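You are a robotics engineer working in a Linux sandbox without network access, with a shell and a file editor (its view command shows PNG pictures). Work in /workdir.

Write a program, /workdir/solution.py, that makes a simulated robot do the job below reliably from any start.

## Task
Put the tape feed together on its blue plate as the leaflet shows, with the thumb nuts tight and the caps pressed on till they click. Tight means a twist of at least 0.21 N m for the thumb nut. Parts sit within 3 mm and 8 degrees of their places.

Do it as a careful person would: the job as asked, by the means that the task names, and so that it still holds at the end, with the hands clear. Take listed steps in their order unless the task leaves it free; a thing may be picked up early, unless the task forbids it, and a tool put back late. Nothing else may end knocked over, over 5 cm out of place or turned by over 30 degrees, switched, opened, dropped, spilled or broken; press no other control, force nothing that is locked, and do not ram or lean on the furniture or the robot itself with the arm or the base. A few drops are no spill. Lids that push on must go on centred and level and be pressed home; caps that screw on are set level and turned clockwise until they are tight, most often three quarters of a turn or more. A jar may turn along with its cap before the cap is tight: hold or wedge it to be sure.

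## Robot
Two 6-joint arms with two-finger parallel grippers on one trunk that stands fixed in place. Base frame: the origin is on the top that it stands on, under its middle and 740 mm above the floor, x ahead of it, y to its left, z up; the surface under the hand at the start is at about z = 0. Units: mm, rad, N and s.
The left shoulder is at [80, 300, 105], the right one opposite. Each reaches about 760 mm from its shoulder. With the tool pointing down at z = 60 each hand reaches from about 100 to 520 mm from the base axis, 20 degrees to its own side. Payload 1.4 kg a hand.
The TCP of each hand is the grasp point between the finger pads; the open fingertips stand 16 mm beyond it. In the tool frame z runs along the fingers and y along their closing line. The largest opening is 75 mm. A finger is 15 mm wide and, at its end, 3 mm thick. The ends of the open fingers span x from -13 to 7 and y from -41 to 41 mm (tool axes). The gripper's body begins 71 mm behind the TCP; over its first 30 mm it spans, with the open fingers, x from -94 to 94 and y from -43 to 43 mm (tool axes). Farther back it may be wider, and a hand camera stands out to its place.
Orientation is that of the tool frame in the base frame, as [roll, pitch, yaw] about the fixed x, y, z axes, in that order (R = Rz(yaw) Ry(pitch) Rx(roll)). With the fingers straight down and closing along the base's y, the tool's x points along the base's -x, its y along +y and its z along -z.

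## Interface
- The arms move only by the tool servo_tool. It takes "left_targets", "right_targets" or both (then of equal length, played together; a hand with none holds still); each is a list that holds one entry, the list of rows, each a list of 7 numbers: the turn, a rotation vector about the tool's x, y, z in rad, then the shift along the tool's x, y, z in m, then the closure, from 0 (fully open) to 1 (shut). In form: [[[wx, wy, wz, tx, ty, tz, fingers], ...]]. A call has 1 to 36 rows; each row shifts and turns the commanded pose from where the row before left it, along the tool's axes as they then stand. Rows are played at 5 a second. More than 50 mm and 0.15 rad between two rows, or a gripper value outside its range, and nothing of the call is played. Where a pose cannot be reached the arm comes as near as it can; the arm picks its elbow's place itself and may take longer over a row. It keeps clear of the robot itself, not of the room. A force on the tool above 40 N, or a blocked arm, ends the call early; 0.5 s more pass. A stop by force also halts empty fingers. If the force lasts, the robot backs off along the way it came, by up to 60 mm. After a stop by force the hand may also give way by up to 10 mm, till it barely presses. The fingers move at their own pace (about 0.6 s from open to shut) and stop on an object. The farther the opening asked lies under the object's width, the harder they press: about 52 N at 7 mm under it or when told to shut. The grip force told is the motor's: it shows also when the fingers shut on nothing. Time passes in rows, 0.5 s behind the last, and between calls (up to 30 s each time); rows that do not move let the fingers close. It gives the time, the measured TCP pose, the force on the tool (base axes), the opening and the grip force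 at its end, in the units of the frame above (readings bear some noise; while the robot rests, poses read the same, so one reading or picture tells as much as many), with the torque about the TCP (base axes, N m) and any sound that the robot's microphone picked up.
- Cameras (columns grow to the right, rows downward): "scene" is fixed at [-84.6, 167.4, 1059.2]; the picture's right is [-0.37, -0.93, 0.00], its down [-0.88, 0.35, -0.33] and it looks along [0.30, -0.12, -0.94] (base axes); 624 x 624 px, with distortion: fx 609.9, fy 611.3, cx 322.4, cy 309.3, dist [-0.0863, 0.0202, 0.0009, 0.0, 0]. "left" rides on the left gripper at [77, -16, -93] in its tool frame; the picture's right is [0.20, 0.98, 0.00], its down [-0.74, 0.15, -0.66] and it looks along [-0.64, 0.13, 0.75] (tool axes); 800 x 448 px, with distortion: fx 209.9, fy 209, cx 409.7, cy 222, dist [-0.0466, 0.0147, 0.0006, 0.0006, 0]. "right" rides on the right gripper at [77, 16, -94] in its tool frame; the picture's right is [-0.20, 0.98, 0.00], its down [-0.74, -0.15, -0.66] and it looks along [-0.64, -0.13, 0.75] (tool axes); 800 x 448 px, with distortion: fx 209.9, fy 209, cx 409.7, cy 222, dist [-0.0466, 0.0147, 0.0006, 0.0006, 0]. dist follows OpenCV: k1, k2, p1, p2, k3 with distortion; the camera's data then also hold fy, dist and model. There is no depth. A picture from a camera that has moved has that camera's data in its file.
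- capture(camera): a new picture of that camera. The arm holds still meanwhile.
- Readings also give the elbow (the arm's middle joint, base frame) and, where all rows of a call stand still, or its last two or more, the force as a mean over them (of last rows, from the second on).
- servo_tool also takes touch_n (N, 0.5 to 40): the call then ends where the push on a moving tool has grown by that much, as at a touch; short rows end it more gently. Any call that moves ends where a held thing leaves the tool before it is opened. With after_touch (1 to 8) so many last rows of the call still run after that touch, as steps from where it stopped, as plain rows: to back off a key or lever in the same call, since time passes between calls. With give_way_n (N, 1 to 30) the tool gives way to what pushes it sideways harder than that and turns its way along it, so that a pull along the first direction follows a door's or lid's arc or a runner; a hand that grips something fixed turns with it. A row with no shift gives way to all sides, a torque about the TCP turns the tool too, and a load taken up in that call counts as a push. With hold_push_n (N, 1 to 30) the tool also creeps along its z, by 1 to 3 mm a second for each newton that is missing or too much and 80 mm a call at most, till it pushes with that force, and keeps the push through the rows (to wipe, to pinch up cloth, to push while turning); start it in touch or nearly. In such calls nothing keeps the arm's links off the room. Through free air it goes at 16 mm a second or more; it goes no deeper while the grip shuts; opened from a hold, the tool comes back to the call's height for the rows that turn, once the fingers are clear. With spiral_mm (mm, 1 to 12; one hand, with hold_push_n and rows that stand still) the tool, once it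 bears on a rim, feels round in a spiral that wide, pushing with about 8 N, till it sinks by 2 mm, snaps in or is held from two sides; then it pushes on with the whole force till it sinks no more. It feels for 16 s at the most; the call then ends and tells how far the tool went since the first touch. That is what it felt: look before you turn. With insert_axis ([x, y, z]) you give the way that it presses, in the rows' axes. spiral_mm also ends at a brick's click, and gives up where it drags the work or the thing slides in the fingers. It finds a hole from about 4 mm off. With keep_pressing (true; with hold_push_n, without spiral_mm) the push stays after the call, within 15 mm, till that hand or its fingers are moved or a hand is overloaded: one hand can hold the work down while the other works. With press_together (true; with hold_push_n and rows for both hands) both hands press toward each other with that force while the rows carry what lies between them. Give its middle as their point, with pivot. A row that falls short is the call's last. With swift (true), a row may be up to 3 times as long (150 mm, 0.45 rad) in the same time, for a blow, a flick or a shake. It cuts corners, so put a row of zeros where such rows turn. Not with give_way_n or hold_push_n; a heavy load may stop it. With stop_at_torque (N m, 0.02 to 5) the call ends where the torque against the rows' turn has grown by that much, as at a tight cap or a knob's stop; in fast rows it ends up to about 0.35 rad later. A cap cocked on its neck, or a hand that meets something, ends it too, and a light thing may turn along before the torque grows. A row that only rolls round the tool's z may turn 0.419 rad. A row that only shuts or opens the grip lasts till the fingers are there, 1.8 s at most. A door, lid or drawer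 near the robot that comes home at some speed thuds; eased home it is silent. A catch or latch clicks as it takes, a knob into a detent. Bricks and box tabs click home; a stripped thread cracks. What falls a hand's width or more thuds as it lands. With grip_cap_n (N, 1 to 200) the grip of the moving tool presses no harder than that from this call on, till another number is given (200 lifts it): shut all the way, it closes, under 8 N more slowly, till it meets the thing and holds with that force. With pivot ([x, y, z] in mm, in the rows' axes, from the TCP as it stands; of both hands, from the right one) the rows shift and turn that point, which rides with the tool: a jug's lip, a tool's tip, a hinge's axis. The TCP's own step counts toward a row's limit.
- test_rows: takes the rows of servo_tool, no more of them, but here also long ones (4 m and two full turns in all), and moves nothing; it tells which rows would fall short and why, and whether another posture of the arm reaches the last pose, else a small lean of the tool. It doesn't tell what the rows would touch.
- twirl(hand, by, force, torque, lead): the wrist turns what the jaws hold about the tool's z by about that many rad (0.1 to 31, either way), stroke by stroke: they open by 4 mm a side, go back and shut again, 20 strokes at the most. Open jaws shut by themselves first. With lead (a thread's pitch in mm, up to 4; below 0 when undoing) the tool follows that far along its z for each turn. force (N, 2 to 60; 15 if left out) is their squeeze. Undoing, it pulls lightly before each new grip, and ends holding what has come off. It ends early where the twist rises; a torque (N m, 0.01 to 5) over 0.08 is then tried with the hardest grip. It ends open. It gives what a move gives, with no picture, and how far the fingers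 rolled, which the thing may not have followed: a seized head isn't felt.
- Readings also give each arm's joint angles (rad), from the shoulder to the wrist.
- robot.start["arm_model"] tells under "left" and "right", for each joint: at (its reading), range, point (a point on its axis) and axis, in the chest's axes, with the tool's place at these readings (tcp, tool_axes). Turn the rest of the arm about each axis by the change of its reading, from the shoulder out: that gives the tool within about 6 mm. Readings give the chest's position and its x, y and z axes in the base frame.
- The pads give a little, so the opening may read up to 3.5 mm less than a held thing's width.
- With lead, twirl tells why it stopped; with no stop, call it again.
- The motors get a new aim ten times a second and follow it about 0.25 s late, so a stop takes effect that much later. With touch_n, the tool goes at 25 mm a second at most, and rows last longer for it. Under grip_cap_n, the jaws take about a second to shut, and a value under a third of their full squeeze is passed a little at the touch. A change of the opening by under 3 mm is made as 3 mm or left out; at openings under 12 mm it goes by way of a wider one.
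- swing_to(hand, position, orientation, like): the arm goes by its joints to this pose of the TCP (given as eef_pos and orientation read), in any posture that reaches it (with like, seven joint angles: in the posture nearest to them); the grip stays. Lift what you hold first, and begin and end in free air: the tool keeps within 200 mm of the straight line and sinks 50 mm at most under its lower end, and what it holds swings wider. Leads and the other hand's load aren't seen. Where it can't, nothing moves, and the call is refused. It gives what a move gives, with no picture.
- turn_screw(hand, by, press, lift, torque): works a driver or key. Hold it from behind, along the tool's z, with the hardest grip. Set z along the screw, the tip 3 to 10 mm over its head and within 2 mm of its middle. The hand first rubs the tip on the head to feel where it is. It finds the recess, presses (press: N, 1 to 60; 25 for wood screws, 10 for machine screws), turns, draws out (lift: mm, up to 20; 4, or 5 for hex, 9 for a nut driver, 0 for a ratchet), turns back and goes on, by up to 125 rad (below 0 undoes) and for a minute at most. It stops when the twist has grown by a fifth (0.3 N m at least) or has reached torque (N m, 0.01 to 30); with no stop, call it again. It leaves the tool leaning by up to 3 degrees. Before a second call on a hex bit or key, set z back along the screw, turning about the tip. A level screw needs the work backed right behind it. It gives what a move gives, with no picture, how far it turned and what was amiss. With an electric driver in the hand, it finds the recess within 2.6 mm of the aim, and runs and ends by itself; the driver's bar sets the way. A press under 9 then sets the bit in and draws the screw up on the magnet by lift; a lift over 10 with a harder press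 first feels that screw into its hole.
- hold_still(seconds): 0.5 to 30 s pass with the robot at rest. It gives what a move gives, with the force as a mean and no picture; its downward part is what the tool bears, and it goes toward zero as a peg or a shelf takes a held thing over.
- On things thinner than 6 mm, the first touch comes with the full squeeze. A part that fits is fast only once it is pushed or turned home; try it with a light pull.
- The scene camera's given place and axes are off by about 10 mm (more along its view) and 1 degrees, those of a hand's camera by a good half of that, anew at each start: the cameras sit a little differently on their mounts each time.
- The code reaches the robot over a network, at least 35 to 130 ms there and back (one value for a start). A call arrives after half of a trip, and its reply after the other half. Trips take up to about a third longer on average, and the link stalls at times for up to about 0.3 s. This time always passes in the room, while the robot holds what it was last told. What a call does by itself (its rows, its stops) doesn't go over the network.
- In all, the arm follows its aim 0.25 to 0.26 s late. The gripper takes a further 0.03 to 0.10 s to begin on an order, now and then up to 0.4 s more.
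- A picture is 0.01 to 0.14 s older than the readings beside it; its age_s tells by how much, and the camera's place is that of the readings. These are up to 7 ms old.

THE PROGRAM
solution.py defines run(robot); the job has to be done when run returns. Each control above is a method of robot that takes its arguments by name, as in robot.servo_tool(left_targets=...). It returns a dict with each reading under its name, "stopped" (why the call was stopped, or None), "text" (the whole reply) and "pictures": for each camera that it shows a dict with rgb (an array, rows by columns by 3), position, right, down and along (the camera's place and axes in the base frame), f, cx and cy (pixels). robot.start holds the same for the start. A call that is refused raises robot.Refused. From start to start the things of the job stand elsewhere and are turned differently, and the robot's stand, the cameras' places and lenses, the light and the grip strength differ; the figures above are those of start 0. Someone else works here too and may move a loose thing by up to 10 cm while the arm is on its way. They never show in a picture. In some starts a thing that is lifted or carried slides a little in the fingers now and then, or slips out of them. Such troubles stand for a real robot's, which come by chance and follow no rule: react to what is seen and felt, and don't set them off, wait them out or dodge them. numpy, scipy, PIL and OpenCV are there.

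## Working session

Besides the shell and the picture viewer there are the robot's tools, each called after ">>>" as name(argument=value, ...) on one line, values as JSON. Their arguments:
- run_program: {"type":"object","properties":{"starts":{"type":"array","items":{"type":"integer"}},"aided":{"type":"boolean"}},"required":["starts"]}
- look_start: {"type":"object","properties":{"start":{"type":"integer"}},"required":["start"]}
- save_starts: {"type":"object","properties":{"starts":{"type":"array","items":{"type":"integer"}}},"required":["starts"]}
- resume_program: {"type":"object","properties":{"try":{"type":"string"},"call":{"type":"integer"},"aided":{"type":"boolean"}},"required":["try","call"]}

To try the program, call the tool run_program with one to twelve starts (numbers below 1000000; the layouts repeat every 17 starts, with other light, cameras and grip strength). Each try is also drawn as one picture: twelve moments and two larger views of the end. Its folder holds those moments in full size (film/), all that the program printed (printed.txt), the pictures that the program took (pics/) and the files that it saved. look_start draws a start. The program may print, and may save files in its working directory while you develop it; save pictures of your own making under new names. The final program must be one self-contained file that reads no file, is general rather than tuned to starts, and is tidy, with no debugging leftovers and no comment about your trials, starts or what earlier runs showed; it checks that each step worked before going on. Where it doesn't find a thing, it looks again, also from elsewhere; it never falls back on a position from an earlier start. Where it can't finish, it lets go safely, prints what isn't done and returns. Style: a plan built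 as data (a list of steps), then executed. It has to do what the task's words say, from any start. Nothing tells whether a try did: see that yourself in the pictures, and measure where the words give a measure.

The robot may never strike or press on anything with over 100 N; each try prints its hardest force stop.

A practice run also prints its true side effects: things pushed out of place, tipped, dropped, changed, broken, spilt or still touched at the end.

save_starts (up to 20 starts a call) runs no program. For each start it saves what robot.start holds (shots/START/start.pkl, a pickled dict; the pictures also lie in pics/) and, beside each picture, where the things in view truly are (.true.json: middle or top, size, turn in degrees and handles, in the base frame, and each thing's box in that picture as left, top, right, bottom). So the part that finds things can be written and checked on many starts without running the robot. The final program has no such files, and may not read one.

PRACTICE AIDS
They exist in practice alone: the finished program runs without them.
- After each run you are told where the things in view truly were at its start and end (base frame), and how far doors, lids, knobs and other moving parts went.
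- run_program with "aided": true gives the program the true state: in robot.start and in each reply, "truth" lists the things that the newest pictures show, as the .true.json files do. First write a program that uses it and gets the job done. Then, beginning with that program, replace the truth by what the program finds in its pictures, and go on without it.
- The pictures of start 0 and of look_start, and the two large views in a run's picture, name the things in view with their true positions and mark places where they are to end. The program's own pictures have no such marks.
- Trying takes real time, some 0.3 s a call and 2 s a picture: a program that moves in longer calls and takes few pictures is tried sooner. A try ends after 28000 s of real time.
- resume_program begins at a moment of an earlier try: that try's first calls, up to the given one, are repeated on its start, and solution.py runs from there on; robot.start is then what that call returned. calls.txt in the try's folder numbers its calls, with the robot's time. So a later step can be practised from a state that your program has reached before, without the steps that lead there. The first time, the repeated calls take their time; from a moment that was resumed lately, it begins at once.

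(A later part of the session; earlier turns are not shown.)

```bash
cd /workdir && cat src/e_hand.py src/f_bench.py
```

```text
# ---------------------------------------------------------------- moving a hand

DOWN = np.diag([-1.0, 1.0, -1.0])
SHOULDER = Shape([block(-35, 56, -33, 33, 68, 125), block(-35, 42, -22, 22, 125, 220)])


class Mishap(Exception):
    """Something did not work out as it should."""


class Slip(Mishap):
    """A part has fallen out of the fingers."""


def clearance(points, obstacles, floor=-1.0):
    return min(body.gap(points, floor) for body in obstacles)


def spaced(stops, step=0.09):
    """The joint readings on the way from the first stop through all the others, in short steps."""
    return np.vstack([np.linspace(a, b, int(np.abs(b - a).max() / step) + 2)[1:] for a, b in zip(stops, stops[1:])])


class Hand:
    """One arm with its gripper and camera. It is given true poses, and commands those that the motors read."""

    def __init__(self, robot, side, calibration):
        self.robot, self.side, self.calibration = robot, side, calibration
        self.chain = calibration.chains[side]
        self.base = self.chain.points[0] * (1, 1, 0)
        self.outward = np.sign(self.base[1])
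        self.reply = robot.start
        self.command = self.read
        self.asked = WIDEST
        self.load = None
        self.heard = ''

    def reading(self, name):
        return self.reply[f'{self.side}_{name}']

    @property
    def read(self):
        return read_pose(self.reply, self.side)

    @property
    def angles(self):
        return np.array(self.reading('joint angles'))[JOINTS]

    @property
    def pose(self):
        return self.calibration.tool(self.side, self.read, self.angles)

    @property
    def push(self):
        """The force with which the tool bears down."""
        return self.reading('force')[2]

    def hanging(self, bearing, radius, height, roll=0.0, lean=0.0):
        """A pose of the tool, told from the arm's base."""
        return Pose(self.base + radius * heading(bearing) + height * UP,
                    leaning(bearing, lean) @ turn(UP * (bearing + roll)) @ DOWN)

    def solve(self, pose, near=None, slack=0.03):
        """The joint readings at which the tool truly has this pose, or None."""
        true = self.chain.solve(self.calibration.stand.inverse @ pose, near)
        if true is None:
            return None
        read = true - self.calibration.errors(self.side, true)
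        return read if self.slack(read) > slack else None

    def slack(self, read):
        """How far the joints are from their ends at these readings, both as read and truly."""
        return min(self.chain.slack(read), self.chain.slack(read + self.calibration.errors(self.side, read)) + 0.02)

    def as_read(self, pose):
        """How a true pose would be read."""
        angles = self.solve(pose, slack=-1)
        if angles is None:
            raise Mishap('a pose is out of reach')
        return self.chain.forward(angles)[0]

    def shoulder(self, angles):
        return Body(SHOULDER, Pose.upright(self.base, angles[0] * self.chain.axes[0, 2]))

    def hull(self, opening):
        return gripper_points(round(opening), self.outward)

    def points(self):
        """Points on the gripper and on what it holds, in the tool frame."""
        return np.vstack([self.hull(self.reading('opening')), self.load.points if self.load else self.hull(self.asked)])

    def play(self, poses, speed=200.0, rest=0, **options):
        """Takes the commanded pose through these poses. Tells whether nothing cut the move short."""
        rows, closure = [], 1 - self.asked / WIDEST
        longest = np.array([speed / 5, 0.3 if options.get('swift') else 0.145])
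        for goal in poses:
            count = int((np.linalg.norm(self.command.twist_to(goal).reshape(2, 3), axis=1) / longest).max()) + 1
            for left in range(count, 0, -1):
                shift, spin = self.command.twist_to(goal).reshape(2, 3) @ self.command.R / left
                shift, spin = shift.round(1), spin.round(4)
                rows.append([*spin, *(shift / 1000), closure])
                self.command = self.command @ Pose(shift, turn(spin))
        rows = np.array(rows + [[0, 0, 0, 0, 0, 0, closure]] * rest).tolist()
        return all(self.call(**{self.side + '_targets': [rows[first:first + 36]]}, **options)
                   for first in range(0, len(rows), 36))

    def call(self, **arguments):
        self.reply = self.robot.servo_tool(**arguments)
        text = self.reply['text']
        self.heard += ''.join(line for line in text.splitlines() if line.startswith('heard'))
        cut = bool(self.reply['stopped']) or 'now the measured' in text or 'out of reach' in text
        if cut:
            self.command = self.read
        if self.load and ('left the tool' in text or self.reading('opening') < 10):
            name, self.load = self.load.shape.name, None
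            raise Slip(f'the {name} slipped out of the fingers')
        return not cut

    def trim(self):
        """In free air: the command is known only by adding up rows, so it is drawn toward the pose that is read."""
        self.command = self.command.nudged(self.command.twist_to(self.read) / 2)

    def step_to(self, pose, **options):
        """Moves the command by as much as the tool lacks to this pose, so that the arm's lag is made up for."""
        return self.play([self.command.nudged(self.as_read(self.pose).twist_to(self.as_read(pose)))], **options)

    def settle(self, pose, within=1.0, tries=4):
        """Steps toward a pose in free air till the tool is that near it."""
        for _ in range(tries):
            miss = self.pose.twist_to(pose)
            if np.linalg.norm(miss[:3]) < within and np.linalg.norm(miss[3:]) < 0.015 * within:
                return
            if not self.step_to(pose, speed=60) or np.linalg.norm(self.reading('force')) > 20:
                raise Mishap('the hand met something')

    def rise(self, by):
        """Goes straight up by that much, or as far as the joints allow."""
        poses = (self.pose.shifted(UP * up) for up in np.arange(by, 2, -4))
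        pose = next((pose for pose in poses if self.solve(pose, slack=0.015) is not None), None)
        if pose:
            self.step_to(pose, speed=100)

    def grip(self, opening):
        self.asked = float(np.clip(opening, 0, WIDEST))
        self.play([], rest=1)
        return self.reading('opening')

    def lifted(self, pose, height):
        """Joint readings for a pose taken up to that height, leaning outward and rolled as far as the wrist needs it."""
        bearing, spot = self.chain.bearing(pose.p), np.r_[pose.p[:2], max(pose.p[2], height)]
        options = (self.solve(Pose(spot, leaning(bearing, lean) @ turn(UP * roll) @ pose.R), slack=0.06)
                   for roll in (0, 0.2, -0.2) for lean in np.arange(0, 0.7, 0.08))
        return next((angles for angles in options if angles is not None), None)

    def routes(self, goal):
        """Ways to a pose, from the lowest up, as the joint readings at their stops."""
        end = self.solve(goal, slack=0.01)
        if end is None:
            raise Mishap('a pose is out of reach')
        for radius, height in itertools.product((None, 280), (0, 80, 115, 145, 180)):
            stops = [self.lifted(pose, height) for pose in (self.pose, goal) if pose.p[2] < height or radius]
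            if radius:
                stops[1:1] = [self.lifted(self.hanging(self.chain.bearing(pose.p), radius, 130), height)
                              for pose in (self.pose, goal)]
            if all(stop is not None for stop in stops):
                yield np.array([self.angles, *stops, end])

    def bend(self, stops, lack):
        """Pushes the stops of a way about, and keeps each change that leaves it lacking less room."""
        dice, way = np.random.default_rng(0), np.vstack([stops[0], spaced(stops)])
        stops = way[np.linspace(0, len(way) - 1, 7).round().astype(int)]
        least = lack(stops)
        for _ in range(600):
            if least < 8:
                break
            trial, first = stops.copy(), dice.integers(1, 6)
            trial[first:min(first + dice.integers(1, 4), 6)] += dice.normal(0, 0.15, 6) * (dice.random(6) < 0.5)
            if min(map(self.slack, trial[1:-1])) > 0.03 and (lacking := lack(trial)) < least:
                stops, least = trial, lacking
        return stops

    def keeps_clear(self, goal, then):
        """Whether the robot tells that it can go to a pose and on to a second one without meeting itself."""
        route = spaced(next(self.routes(goal)))[::-3][::-1]
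        poses = [self.command, *(self.chain.forward(angles)[0] for angles in route), self.as_read(then)]
        steps = [a.inverse @ b for a, b in zip(poses, poses[1:])]
        rows = np.array([[*turn_vector(step.R), *(step.p / 1000), 1 - self.asked / WIDEST] for step in steps])
        return 'fall short' not in self.robot.test_rows(**{self.side + '_targets': [rows.tolist()]})['text']

    def travel(self, goal, obstacles):
        """Goes to a pose through free air, by the first way that leaves room enough round each obstacle."""
        points, ways = self.points(), []

        def gaps(pose):
            return [body.gap(pose(points), -1) for body in obstacles]

        def rooms(stops):
            return np.array([gaps(self.calibration.forward(self.side, angles)) for angles in spaced(stops, 0.04)])

        def lack(stops):
            return (np.maximum(needed - rooms(stops), 0) ** 2).sum()

        needed = np.minimum(np.minimum(gaps(self.pose), gaps(goal)) - 2, 14)
        for stops in self.routes(goal):
            ways.append((lack(stops), stops))
            if ways[-1][0] == 0:
                break
        stops = min(ways, key=lambda way: way[0])[1]
        if (rooms(stops) < np.minimum(needed - 2, 10)).any():
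            stops = self.bend(stops, lack)
        if (rooms(stops) < np.minimum(needed - 2, 4)).any():
            raise Mishap('there is no free way for the hand')
        self.trim()
        if not self.play([self.chain.forward(angles)[0] for angles in spaced(stops)], rest=1):
            raise Mishap('the hand was stopped on its way')
        self.trim()

    def look(self):
        picture = self.robot.capture(camera=self.side)['pictures'][self.side]
        return Shot(picture, self.pose @ self.calibration.mount(self.side))

    def screens(self):
        """What of the hand's own hides things from its camera."""
        held = [Body(self.load.shape, self.pose @ self.load.pose)] if self.load else []
        return [Body(fingers(self.reading('opening')), self.pose)] + held

    def check_load(self, shot):
        """Finds how the held part sits between the fingers, and tells whether it could be made out.

        A soft part's size tells nothing of its distance.
        """
        kind, tool = self.load.shape, self.pose
        axes = np.kron(np.eye(2), tool.R)
        prior = axes @ stiffness([4, 1, 0.05 if kind.soft else 3], [0.015, 0.04, 0.03]) @ axes.T
        fits = []
        for reach in (6, 20, 45):
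            fits.append(best_fit(shot, Body(kind, tool @ self.load.pose), prior, self.screens()[:1], reach))
            if fits[-1].support > 0.75:
                break
        fit = max(fits, key=lambda fit: fit.support)
        if fit.support > 0.55:
            self.load.pose = tool.inverse @ fit.pose
        return fit.support > 0.55


# ---------------------------------------------------------------- what is where

# Views of the plate from which an arm is calibrated: swing toward the arm's own side, distance short of the plate's
# middle, height, roll toward that side, and lean.
PLATE_VIEWS = ((0, 70, 135, 0, 0.25), (0, 50, 125, 0.7, 0.2), (0, 150, 130, 0, 0), (0, 50, 125, -0.7, 0.2),
               (0, 190, 200, 0, 0.55), (0.7, 130, 135, -1.3, 0.15), (0.45, 50, 130, -1.5, 0.2), (0, 0, 115, -1.3, 0.2),
               (0, -20, 120, 0, 0.4), (0, 0, 115, 1.3, 0.2), (-0.4, 110, 130, 1.1, 0.15))
# Views from which a hand looks for a part: bearing and roll toward its own side, and distance from its base.
SEARCH_VIEWS = ((-1.0, 0, 230), (-0.6, 0, 370), (0, 0, 370), (0.5, 0, 330), (0.2, 0, 220), (-0.5, 0, 220),
                (-0.6, 1.8, 210), (0.7, -1.8, 210))
TRUNK = Body(Shape([Drum(53, 0, 58), Drum(39, 58, 110), Drum(25, 110, 400)]), Pose())
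PEDESTAL = Shape([Drum(35, 0, 140), Drum(25, 140, 220)])
LOW_AIR = Body(Shape([block(-300, 900, -900, 900, -20, 40)]), Pose())
SURE = 0.7


class Bench:
    """The two hands and all that is known of the things on the top."""

    def __init__(self, robot, wanted):
        picture = robot.start['pictures']['scene']
        self.robot, self.scene = robot, Shot(picture, camera_pose(picture))
        self.calibration = Calibration(robot.start, find_plate([self.scene])[1])
        self.hands = [Hand(robot, side, self.calibration) for side in SIDES]
        self.fixtures = [TRUNK] + [Body(PEDESTAL, Pose(hand.base)) for hand in self.hands]
        self.wanted, self.mislaid, self.loose, self.seated = wanted, set(), [], []
        self.out, self.spurned = list(self.hands), []
        self.bare = np.zeros(TOP.shape[:2], np.float32)

    def assembly(self):
        """The plate and the parts that are on it."""
        plate = self.calibration.plate
        return [Body(PLATE, plate)] + [Body(part.shape, plate @ part.pose) for part in self.seated]

    def obstacles(self, but=None):
        return self.fixtures + self.assembly() + [part for part in self.loose if part is not but]

    def tick_off(self, kind, place):
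        """Notes that a part sits in its place on the plate, and forgets sightings of a kind that is used up."""
        self.seated.append(Body(kind, place))
        self.wanted.remove(kind)
        self.loose = [part for part in self.loose if (part.shape.upright or part.shape) in self.wanted]

    def park(self, keep=None):
        """Swings the arms out to their sides."""
        for hand in [hand for hand in self.out if hand is not keep]:
            hand.travel(hand.hanging(1.25 * hand.outward, 270, 175, lean=0.3), self.obstacles() + [LOW_AIR])
            self.out.remove(hand)

    def send(self, hand, goal):
        """Takes a hand to a pose, with the other one out of its way."""
        self.park(keep=hand)
        self.out = [hand]
        hand.travel(goal, self.obstacles() + [LOW_AIR])

    def get_ready(self):
        """Calibrates both arms and the scene camera on the plate, and takes stock of the top."""
        self.spot_plate()
        leaflet = find_leaflet([view for hand in self.hands for view in self.calibrate(hand)])
        if leaflet:
            self.fixtures.append(Body(LEAFLET, self.calibration.plate @ leaflet))
        shots, plate = (self.scene, self.look_from_above()), self.assembly()[0]
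        seen = max((rough_fit(shot, plate, (), 12, 0.017) for shot in shots), key=lambda fit: fit.support)
        for shot in shots:
            shot.pose = plate.pose @ seen.pose.inverse @ shot.pose
            self.take_in(shot)

    def look_from_above(self):
        self.park()
        return Shot(self.robot.capture(camera='scene')['pictures']['scene'], self.scene.pose)

    def spot_plate(self):
        """Where the scene camera does not show the whole plate, the hands' cameras help to find it."""
        shots = [self.scene]
        for hand in self.hands:
            if find_plate(shots)[0] < 0.8:
                self.send(hand, hand.hanging(-0.9 * hand.outward, 220, 140, lean=0.2))
                shots.append(hand.look())
        clearness, self.calibration.first_plate = find_plate(shots)
        if clearness < 0.3:
            raise Mishap('the blue plate is not in sight')

    def orient_plate(self, hand, shot):
        """Its posts tell which way round the plate lies."""
        plates = [Body(PLATE, self.calibration.first_plate @ Pose.upright((0, 0, 0), yaw)) for yaw in (0, np.pi)]
        plate = max(plates, key=lambda plate: rough_fit(shot, plate, hand.screens(), 25, 0.06).support)
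        self.calibration.first_plate = plate.pose

    def calibrate(self, hand):
        """Looks at the plate from many sides, and yields each shot of it, with its screens, in the plate's frame."""
        count = 0
        for swing, short, height, roll, lean in PLATE_VIEWS:
            middle = self.calibration.plate.p
            poses = (hand.hanging(hand.chain.bearing(middle) + swing * hand.outward, radius, height, roll * hand.outward, lean)
                     for radius in np.arange(flat_gap(middle, hand.base) - short, 150, -15))
            pose = next((pose for pose in poses if hand.solve(pose, slack=0.08) is not None), None)
            if pose is None or clearance(pose(hand.points()), self.fixtures) < AMPLE:
                continue
            self.send(hand, pose)
            shot = hand.look()
            if count < 4:
                self.fit_fingers(hand, shot, first=count == 0)
            if count == 0 and hand is self.hands[0]:
                self.orient_plate(hand, shot)
            plate = self.fit_plate(hand, shot, rough=count < 3)
            if plate:
                count, shot.pose = count + 1, plate.inverse @ shot.pose
                yield shot, [Body(screen.shape, plate.inverse @ screen.pose) for screen in hand.screens()]
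        if count < 4:
            raise Mishap(f'the {hand.side} hand could not make out the plate')

    def fit_fingers(self, hand, shot, first):
        """Finds how the camera sits on the gripper."""
        shot.pose = self.calibration.mount(hand.side)
        fit = fit_body(shot, Body(fingers(hand.reading('opening')), Pose()), stiffness(5, 0.01), (),
                       (25, 12, 5) if first else (5,),
                       select=lambda p: (p[:, 0] > -47) & (p[:, 2] > -53) & ((p[:, 0] < 6.9) | (np.abs(p[:, 1]) > 39.5)))
        if fit.colour > 0.7:
            self.calibration.add(hand.side, fit, shot.pose)
        shot.pose = hand.pose @ self.calibration.mount(hand.side)

    def fit_plate(self, hand, shot, rough=False):
        """The plate's pose as this view has it, or None. The view adds to the calibration."""
        plate, *parts = self.assembly()
        screens = hand.screens() + parts + self.loose
        if rough:
            fit = rough_fit(shot, plate, screens, 25, 0.06)
        else:
            fit = best_fit(shot, plate, camera_doubt(shot, plate, 2.5, 0.01), screens)
        if fit.support < 0.6:
            return None
        in_view = shot.pose.inverse @ fit.pose
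        self.calibration.add(hand.side, fit, shot.pose, (hand.read, hand.angles))
        shot.pose = hand.pose @ self.calibration.mount(hand.side)
        return shot.pose @ in_view

    def take_in(self, shot, screens=(), grain=3.0, expected=()):
        """Brings the list of loose parts up to date with a picture, and gives those that it shows."""
        screens = [*screens, *self.assembly(), *self.fixtures[3:]]
        found = find_parts(shot, list(dict.fromkeys(self.wanted)), self.mislaid, self.assembly()[0], screens, grain, expected)
        self.loose = [part for part in self.loose if not self.is_gone(shot, part, screens, grain)]
        for part in found:
            earlier = [other for other in self.loose if flat_gap(other.middle, part.middle) < 17]
            if all(other in expected or part.score / part.grain > 0.9 * other.score / other.grain
                   or match_part(shot, other, screens).score < part.score / 3 for other in earlier):
                part.score = max([part.score] + [(part.score + 2 * other.score) / 3
                                                 for other in earlier if other.shape is part.shape])
                self.loose = [other for other in self.loose if other not in earlier] + [part]
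        self.loose = [part for part in self.loose if part not in expected]
        near = np.linalg.norm(TOP - shot.pose.p, axis=2) < 3 * shot.focal[0]
        self.bare = np.maximum(self.bare, shot.from_above('top', TOP) * near).astype(np.float32)
        return found

    @staticmethod
    def is_gone(shot, part, screens, grain):
        """Whether the picture shows the bare top or plate where the part should be."""
        if shot.grain(part.middle) > grain or any(screen.cuts(shot.pose.p, part.middle[None], 3)[0] for screen in screens):
            return False
        return shot.from_above('top blue', part.points[None]).mean() > 0.95

    def sightings(self, kind, score=SURE):
        """The loose parts of a kind; those on their side if none stands upright. Far from the plate they count for less."""
        seen = [part for part in self.loose if kind in (part.shape, part.shape.upright)
                and part.score * (1 if flat_gap(part.middle, self.calibration.plate.p) < 500 else 0.6) > score]
        return [part for part in seen if part.shape is kind] or seen

    def survey(self, kind):
        """Looks over the top from above for a part of this kind, which may have tipped over."""
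        self.mislaid.add(kind)
        self.take_in(self.look_from_above())

    def search(self, kind):
        """Looks for a kind of part from above, then with each hand's camera, till one is found."""
        self.survey(kind)
        views = [(hand, hand.hanging(bearing * hand.outward, radius, 140, roll * hand.outward, 0.2))
                 for hand in self.hands[::-1] for bearing, roll, radius in SEARCH_VIEWS]
        for hand, pose in views:
            if self.sightings(kind):
                return
            if hand.solve(pose) is not None and clearance(pose(hand.points()), self.obstacles()) > 10:
                with suppress(Mishap):
                    hand.asked = WIDEST
                    self.send(hand, pose)
                    self.take_in(hand.look(), hand.screens(), 2.2)

    def bareness(self, points):
        """For each point, whether some picture has shown the bare top under it."""
        return sample(self.bare, (points[None, :, :2] - TOP[0, 0, :2]) / CELL)[0]

    def free_spots(self, kind):
        """Places on the bare top with room for a part and the fingers round it."""
        ring = np.vstack([circle(0, 0, 0, r, 6)[0] for r in np.linspace(8, kind.bounds[1][0] + 16, 4)])
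        spots = [np.array([x, y, 0.0]) for x in range(140, 500, 25) for y in range(-450, 451, 25)]
        return [spot for spot in spots if self.bareness(spot + ring).mean() > 0.97
                and clearance(spot + ring + 3 * UP, self.obstacles()) > 8]
```

```bash
cd /workdir && cat src/g_plan.py src/i_run.py
```

```text
# ---------------------------------------------------------------- choosing a grasp

LEANS = (0.0, 0.12, 0.24, 0.36, 0.48, 0.6, 0.7, -0.2, -0.4, -0.57)
# A part on its side is taken with one of these leans and left with the other; from there it drops upright.
RIGHTING = (-0.57, 0.7)
DETOUR = 3.0


@dataclass(eq=False)
class Hold:
    """A hand with a grip on a kind of part, and the tool's pose in that part's frame."""
    hand: Hand
    kind: Kind
    grip: Grip
    tool: Pose

    @property
    def lean(self):
        return np.pi - self.tool.tilt

    @property
    def wide(self):
        """The opening with which the fingers come down round a loose part."""
        return min(self.grip.width + self.grip.spare, WIDEST)

    @property
    def narrow(self):
        """The opening with which they leave a part."""
        return min(self.grip.width + 12, WIDEST)

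    @property
    def hover(self):
        """How far above the grip the fingertips are clear of all loose parts."""
        return 54 - self.grip.tips

    @property
    def shut(self):
        return self.grip.width - (3.5 if self.kind.soft else 9)

    @property
    def raised(self):
        """The pose in which this hold leaves a part that lay on its side to drop upright, or None."""
        if not self.kind.upright or abs(self.tool.R[0, 2] + np.sin(-RIGHTING[0] if self.grip.yaw == 0 else RIGHTING[1])) > 0.01:
            return None
        R = turn([0, RIGHTING[0] - RIGHTING[1], 0])
        return Pose(-UP * (self.kind.points @ R[2]).min(), R)

    def as_held(self):
        """The hold as the part has come to sit in the fingers."""
        return replace(self, tool=self.hand.load.pose.inverse)


def holds(hands, kind, grips):
    """All the ways to hold a part by these grips, with the tool leaning about its closing line."""
    for hand, grip, lean in itertools.product(hands, grips, LEANS):
        R = turn(UP * grip.yaw) @ leaning(0, lean) @ DOWN
        tips = UP * (grip.tips + FINGER_FRONT * abs(np.sin(lean))) - grip.back * heading(grip.yaw)
        yield Hold(hand, kind, grip, Pose(tips - R @ (0.5, 0, FINGER_TIP), R))


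@dataclass
class Stance:
    """A part's pose, turned as suits the hand that takes or leaves it there, and how awkward that is."""
    cost: float = np.inf
    pose: Pose = None


def stance_cost(bench, hold, pose, rise, opening, but=None):
    """How awkward it is to bring the hand straight down by the rise, to the part at this pose.

    What counts is joints near their ends, little room, earlier mishaps there, and a gripper that hangs low over
    places which were never seen to be bare.
    """
    hand, tool = hold.hand, pose @ hold.tool
    top = hand.solve(tool.shifted(UP * rise))
    bottom = None if top is None else hand.solve(tool, top)
    if bottom is None:
        return np.inf
    swept = np.vstack([tool(hand.hull(opening)) + UP * up for up in np.linspace(0, rise, 4)])
    lowest = swept[:, 2].min()
    room = min(clearance(swept, bench.obstacles(but), floor=lowest + 2), hand.shoulder(bottom).gap(swept, 0) + 7)
    if room < 2.5 or lowest < min(pose.p[2], 0) - 1.5:
        return np.inf
    slack = min(hand.slack(top), hand.slack(bottom))
    grudge = sum(cost for other, failed, cost in bench.spurned
                 if other is hand and np.linalg.norm(tool.twist_to(failed) / np.repeat([20, 0.15], 3)) < 1)
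    low = swept[(swept[:, 2] < 50) & (np.hypot(*(swept - pose.p)[:, :2].T) > 70)]
    blind = min((1 - bench.bareness(low)).sum() / 2, 1.5) if len(low) else 0
    return 15 * max(0.12 - slack, 0) + 0.03 * max(14 - room, 0) ** 2 + grudge + blind


def best_stance(bench, hold, spot, rise, opening, twist=Pose(), but=None, any_way=False):
    """The handiest of the ways that a part at this spot may be taken to face, with the twist on top."""
    ahead, best = hold.hand.chain.bearing(spot.p) - hold.tool.yaw, Stance()
    if hold.kind.round or any_way:
        rolls = np.arange(-7, 8) * 0.27
    else:
        rolls = wrap(spot.yaw + np.arange(0, 2 * np.pi, hold.kind.period) - ahead)
    for roll in sorted(rolls, key=abs):
        cost = 0.5 * abs(roll) + 1.5 * hold.lean + 2 * abs(hold.grip.skew) + 4 * abs(hold.grip.slant)
        if cost > best.cost:
            break
        pose = spot.facing(ahead + roll) @ twist
        best = min(best, Stance(cost + stance_cost(bench, hold, pose, rise, opening, but), pose), key=lambda s: s.cost)
    return best


def at_loose_part(bench, hold, part):
    return best_stance(bench, hold, part.pose, hold.hover, hold.wide, hold.grip.twist, part)


def at_free_spot(bench, hold, spot):
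    return best_stance(bench, hold, spot, hold.hover, hold.wide)


def at_post(bench, hold, step):
    """Where the part is to end. A nut needs room to be turned, too."""
    stance = best_stance(bench, hold, bench.calibration.plate @ step.place, step.rise, hold.narrow)
    if step.kind is NUT and stance.pose:
        low, high = stroke_range(bench, hold, stance.pose)
        stance.cost += max(3.6 - (high - low), 0) ** 2 + 15 * max(hold.lean - 0.24, 0)
    return stance


def at_righting(bench, hold):
    """Where a part that lay on its side is stood up."""
    spots = handy_spots(bench, hold.kind, [hold])[:12] if hold.raised else []
    return min((best_stance(bench, hold, Pose(spot), hold.hover, hold.wide, hold.raised, any_way=True) for spot in spots),
               key=lambda stance: stance.cost, default=Stance())


def stroke_range(bench, hold, pose):
    """How far each way the hand can turn round a nut that sits at this pose."""
    points, obstacles, ends = hold.hand.hull(hold.grip.width + 18), bench.obstacles(), []

    def is_free(angle):
        tool = Pose.upright(pose.p, pose.yaw + angle) @ hold.tool
        return (all(hold.hand.solve(tool.shifted(UP * up), slack=0.06) is not None for up in (0, 10))
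                and clearance(tool(points), obstacles, floor=pose.p[2] + hold.grip.tips) > 4)

    for way in (-1, 1):
        ends.append(way * 0.2 * sum(1 for _ in itertools.takewhile(is_free, way * 0.2 * np.arange(1, 20))))
    return ends


def handy_spots(bench, kind, some_holds):
    """The free spots on the top, those first that suit all these holds and lie near the plate."""
    def awkwardness(spot):
        aside = max(abs(spot[1] - bench.calibration.plate.p[1]) - 230, 0)
        return sum(abs(flat_gap(spot, hold.hand.base) - 300) for hold in some_holds) + 4 * aside
    return sorted(bench.free_spots(kind), key=awkwardness)


def plan_spot(bench, first, second):
    """A place on the top where a part can be left from one hold and taken with another."""
    best, kind = Stance(), first.kind
    for count, spot in enumerate(handy_spots(bench, kind, [first, second])[:40]):
        for yaw in [0] if kind.round else np.arange(0, kind.period, np.pi / 6):
            leave, take = (at_free_spot(bench, hold, Pose.upright(spot, yaw)) for hold in (first, second))
            if leave.cost + take.cost < best.cost:
                best = Stance(leave.cost + take.cost, leave.pose)
        if count >= 5 and best.cost < 3:
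            break
    return best


@dataclass
class Move:
    """A loose part, how to take it, and where to leave it: on its post, or on the top to be taken anew."""
    cost: float
    part: Part
    hold: Hold
    source: Pose
    target: Pose
    final: bool


def plan_move(bench, step, parts):
    """The easiest way to bring one of these parts nearer to its post, or None."""
    kind = parts[0].shape
    gives = {hold: at_righting(bench, hold) if kind.upright else at_post(bench, hold, step)
             for hold in holds(bench.hands, kind, kind.grips)}
    takes = [(at_loose_part(bench, hold, part), hold, part) for part in parts for hold in gives]
    moves = [Move(take.cost + gives[hold].cost + 0.3 * (hold.hand not in bench.out) + 2 * (1 - part.score),
                  part, hold, take.pose, gives[hold].pose, not kind.upright) for take, hold, part in takes]
    if min(take.cost for take, _, _ in takes) > DETOUR:
        takes += [(at_loose_part(bench, hold, part), hold, part)
                  for part in parts for hold in holds(bench.hands, kind, kind.makeshifts)]
    take, first, part = min(takes, key=lambda entry: entry[0].cost)
    second = min(gives, key=lambda hold: gives[hold].cost)
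    detour = take.cost + gives[second].cost + DETOUR
    if detour + 1 < min(move.cost for move in moves):
        spot = plan_spot(bench, first, second)
        moves.append(Move(detour + spot.cost, part, first, take.pose, spot.pose, False))
    return min((move for move in moves if move.cost < np.inf), key=lambda move: move.cost, default=None)


def allowed_move(bench, step, parts):
    """The easiest move with which the arm keeps clear of the robot itself, or None."""
    for _ in range(20):
        move = plan_move(bench, step, parts)
        if move is None:
            break
        hand, tool = move.hold.hand, move.source @ move.hold.tool
        bench.park(keep=hand)
        hand.asked = move.hold.wide
        if hand.keeps_clear(tool.shifted(UP * move.hold.hover), tool):
            return move
        bench.spurned.append((hand, tool, np.inf))
    return None


# ---------------------------------------------------------------- the plan

@dataclass(frozen=True)
class Step:
    """A part goes on a post of the plate.

    seat is the height of its foot when it is home, entry that of the post's tip, and loose how far above its seat
    it comes to rest before it is fastened.
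    """
    kind: Kind
    where: str
    at: tuple
    seat: float
    entry: float
    fasten: callable = leave_loose
    loose: float = 0.0

    @property
    def place(self):
        return Pose((*self.at, self.seat))

    @property
    def rise(self):
        """How far up from its place the fingers are clear of the part and of its post."""
        return max(self.entry - self.seat + 16, self.kind.height + 6)

    def __str__(self):
        return f'{self.kind.name} on the {self.where}'


PLAN = [
    Step(BUSH, 'far axle', FAR_AXLE, 12, 70.4),
    Step(BUSH, 'near axle', NEAR_AXLE, 12, 70.4),
    Step(WASHER, 'spindle', SPINDLE, 12, 74.9),
    Step(PLATTER, 'spindle', SPINDLE, 20, 74.9),
    Step(PINCH_ROLLER, 'far axle', FAR_AXLE, 22, 70.4),
    Step(DRIVE_ROLLER, 'near axle', NEAR_AXLE, 22, 70.4),
    Step(GUIDE_ROLLER, 'far guide post', FAR_GUIDE, 20, 53.5),
    Step(GUIDE_ROLLER, 'near guide post', NEAR_GUIDE, 20, 53.5),
    Step(REEL, 'platter', SPINDLE, 23, 74.9),
    Step(BRIDGE, 'axles', tuple(np.mean([NEAR_AXLE, FAR_AXLE], axis=0)), 44.4, 70.4),
    Step(KEEPER, 'spindle', SPINDLE, 43, 74.9),
    Step(TAPE_GUIDE, 'pins', tuple(np.mean(PINS, axis=0)), 12, 27),
    Step(CAP, 'far guide post', FAR_GUIDE, 45, 53.5, press_home, 2.5),
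    Step(CAP, 'near guide post', NEAR_GUIDE, 45, 53.5, press_home, 2.5),
    Step(NUT, 'spindle', SPINDLE, 58.7, 74.9, screw_down, 8),
    Step(NUT, 'far axle', FAR_AXLE, 54.6, 70.4, screw_down, 8),
    Step(NUT, 'near axle', NEAR_AXLE, 54.6, 70.4, screw_down, 8),
]


def next_move(bench, step):
    """The next move for a step; a part that is not in sight or in reach is looked for."""
    for score in (SURE, 0.55, 0):
        parts = bench.sightings(step.kind, score)
        move = allowed_move(bench, step, parts) if parts else None
        if move:
            return move
        if score:
            bench.search(step.kind)
    raise Mishap(f'no {step.kind.name} was found within reach')


def fetch(bench, step):
    """Gets the step's part into a hand that can put it on. Gives the move."""
    for _ in range(10):
        move = next_move(bench, step)
        try:
            pick_up(bench, move)
            if move.final:
                return move
            set_down(bench, move.hold, move.target)
        except Mishap as mishap:
            print(f'{step}: {mishap}')
            recover(bench, move.hold, move.source)
            if isinstance(mishap, Slip):
                bench.survey(step.kind)
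    raise Mishap(f'the {step.kind.name} could not be picked up')


def carry_out(bench, step):
    """Does a step, and again or from where it got to, till a look shows the part fastened in its place.

    A look from above tells heights only roughly, so it counts for less once the hand has felt the part home again.
    """
    height = None
    for leeway in (4.5, 6, 7, 7, 7):
        fastened = taken_off = False
        if height is None:
            move = fetch(bench, step)
            hold, pose = move.hold, move.target
        hold.hand.heard = ''
        try:
            if height is None:
                pose = thread_on(bench, step, hold)
            else:
                take_on_post(bench, step, hold, pose, height)
            step.fasten(bench, hold, pose)
            fastened = True
            let_go(hold, step.rise - 2)
        except Mishap as mishap:
            print(f'{step}: {mishap}')
            taken_off = hold.hand.load is not None
            recover(bench, hold, pose)
        height = None if taken_off else inspect(bench, step, hold, pose)
        if height is None and not taken_off:
            bench.survey(step.kind)
        if height is not None and abs(height) < leeway and (fastened or step.fasten is leave_loose):
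            bench.tick_off(step.kind, step.place)
            return
    raise Mishap(f'the {step.kind.name} is not home')


def withdraw(bench):
    """Leaves the hands empty and clear of the work."""
    for hand in bench.out:
        if hand.load:
            height = hand.pose(hand.load.points)[:, 2].min()
            lower(hand, (hand.pose @ hand.load.pose).shifted(-UP * height), height)
            hand.load = None
            hand.grip(hand.reading('opening') + 12)
        hand.rise(88 - hand.pose(hand.points())[:, 2].min())
    bench.park()


def run(robot):
    bench, left = None, list(PLAN)
    try:
        bench = Bench(robot, [step.kind for step in PLAN])
        bench.get_ready()
        while left:
            carry_out(bench, left[0])
            left.pop(0)
        print('The tape feed is put together.')
    except (Mishap, robot.Refused) as trouble:
        print(f'Stopped: {trouble}. Not done: ' + '; '.join(map(str, left)) + '.')
    try:
        if bench:
            withdraw(bench)
    except (Mishap, robot.Refused) as trouble:
        print(f'The hands could not be taken clear: {trouble}.')
```

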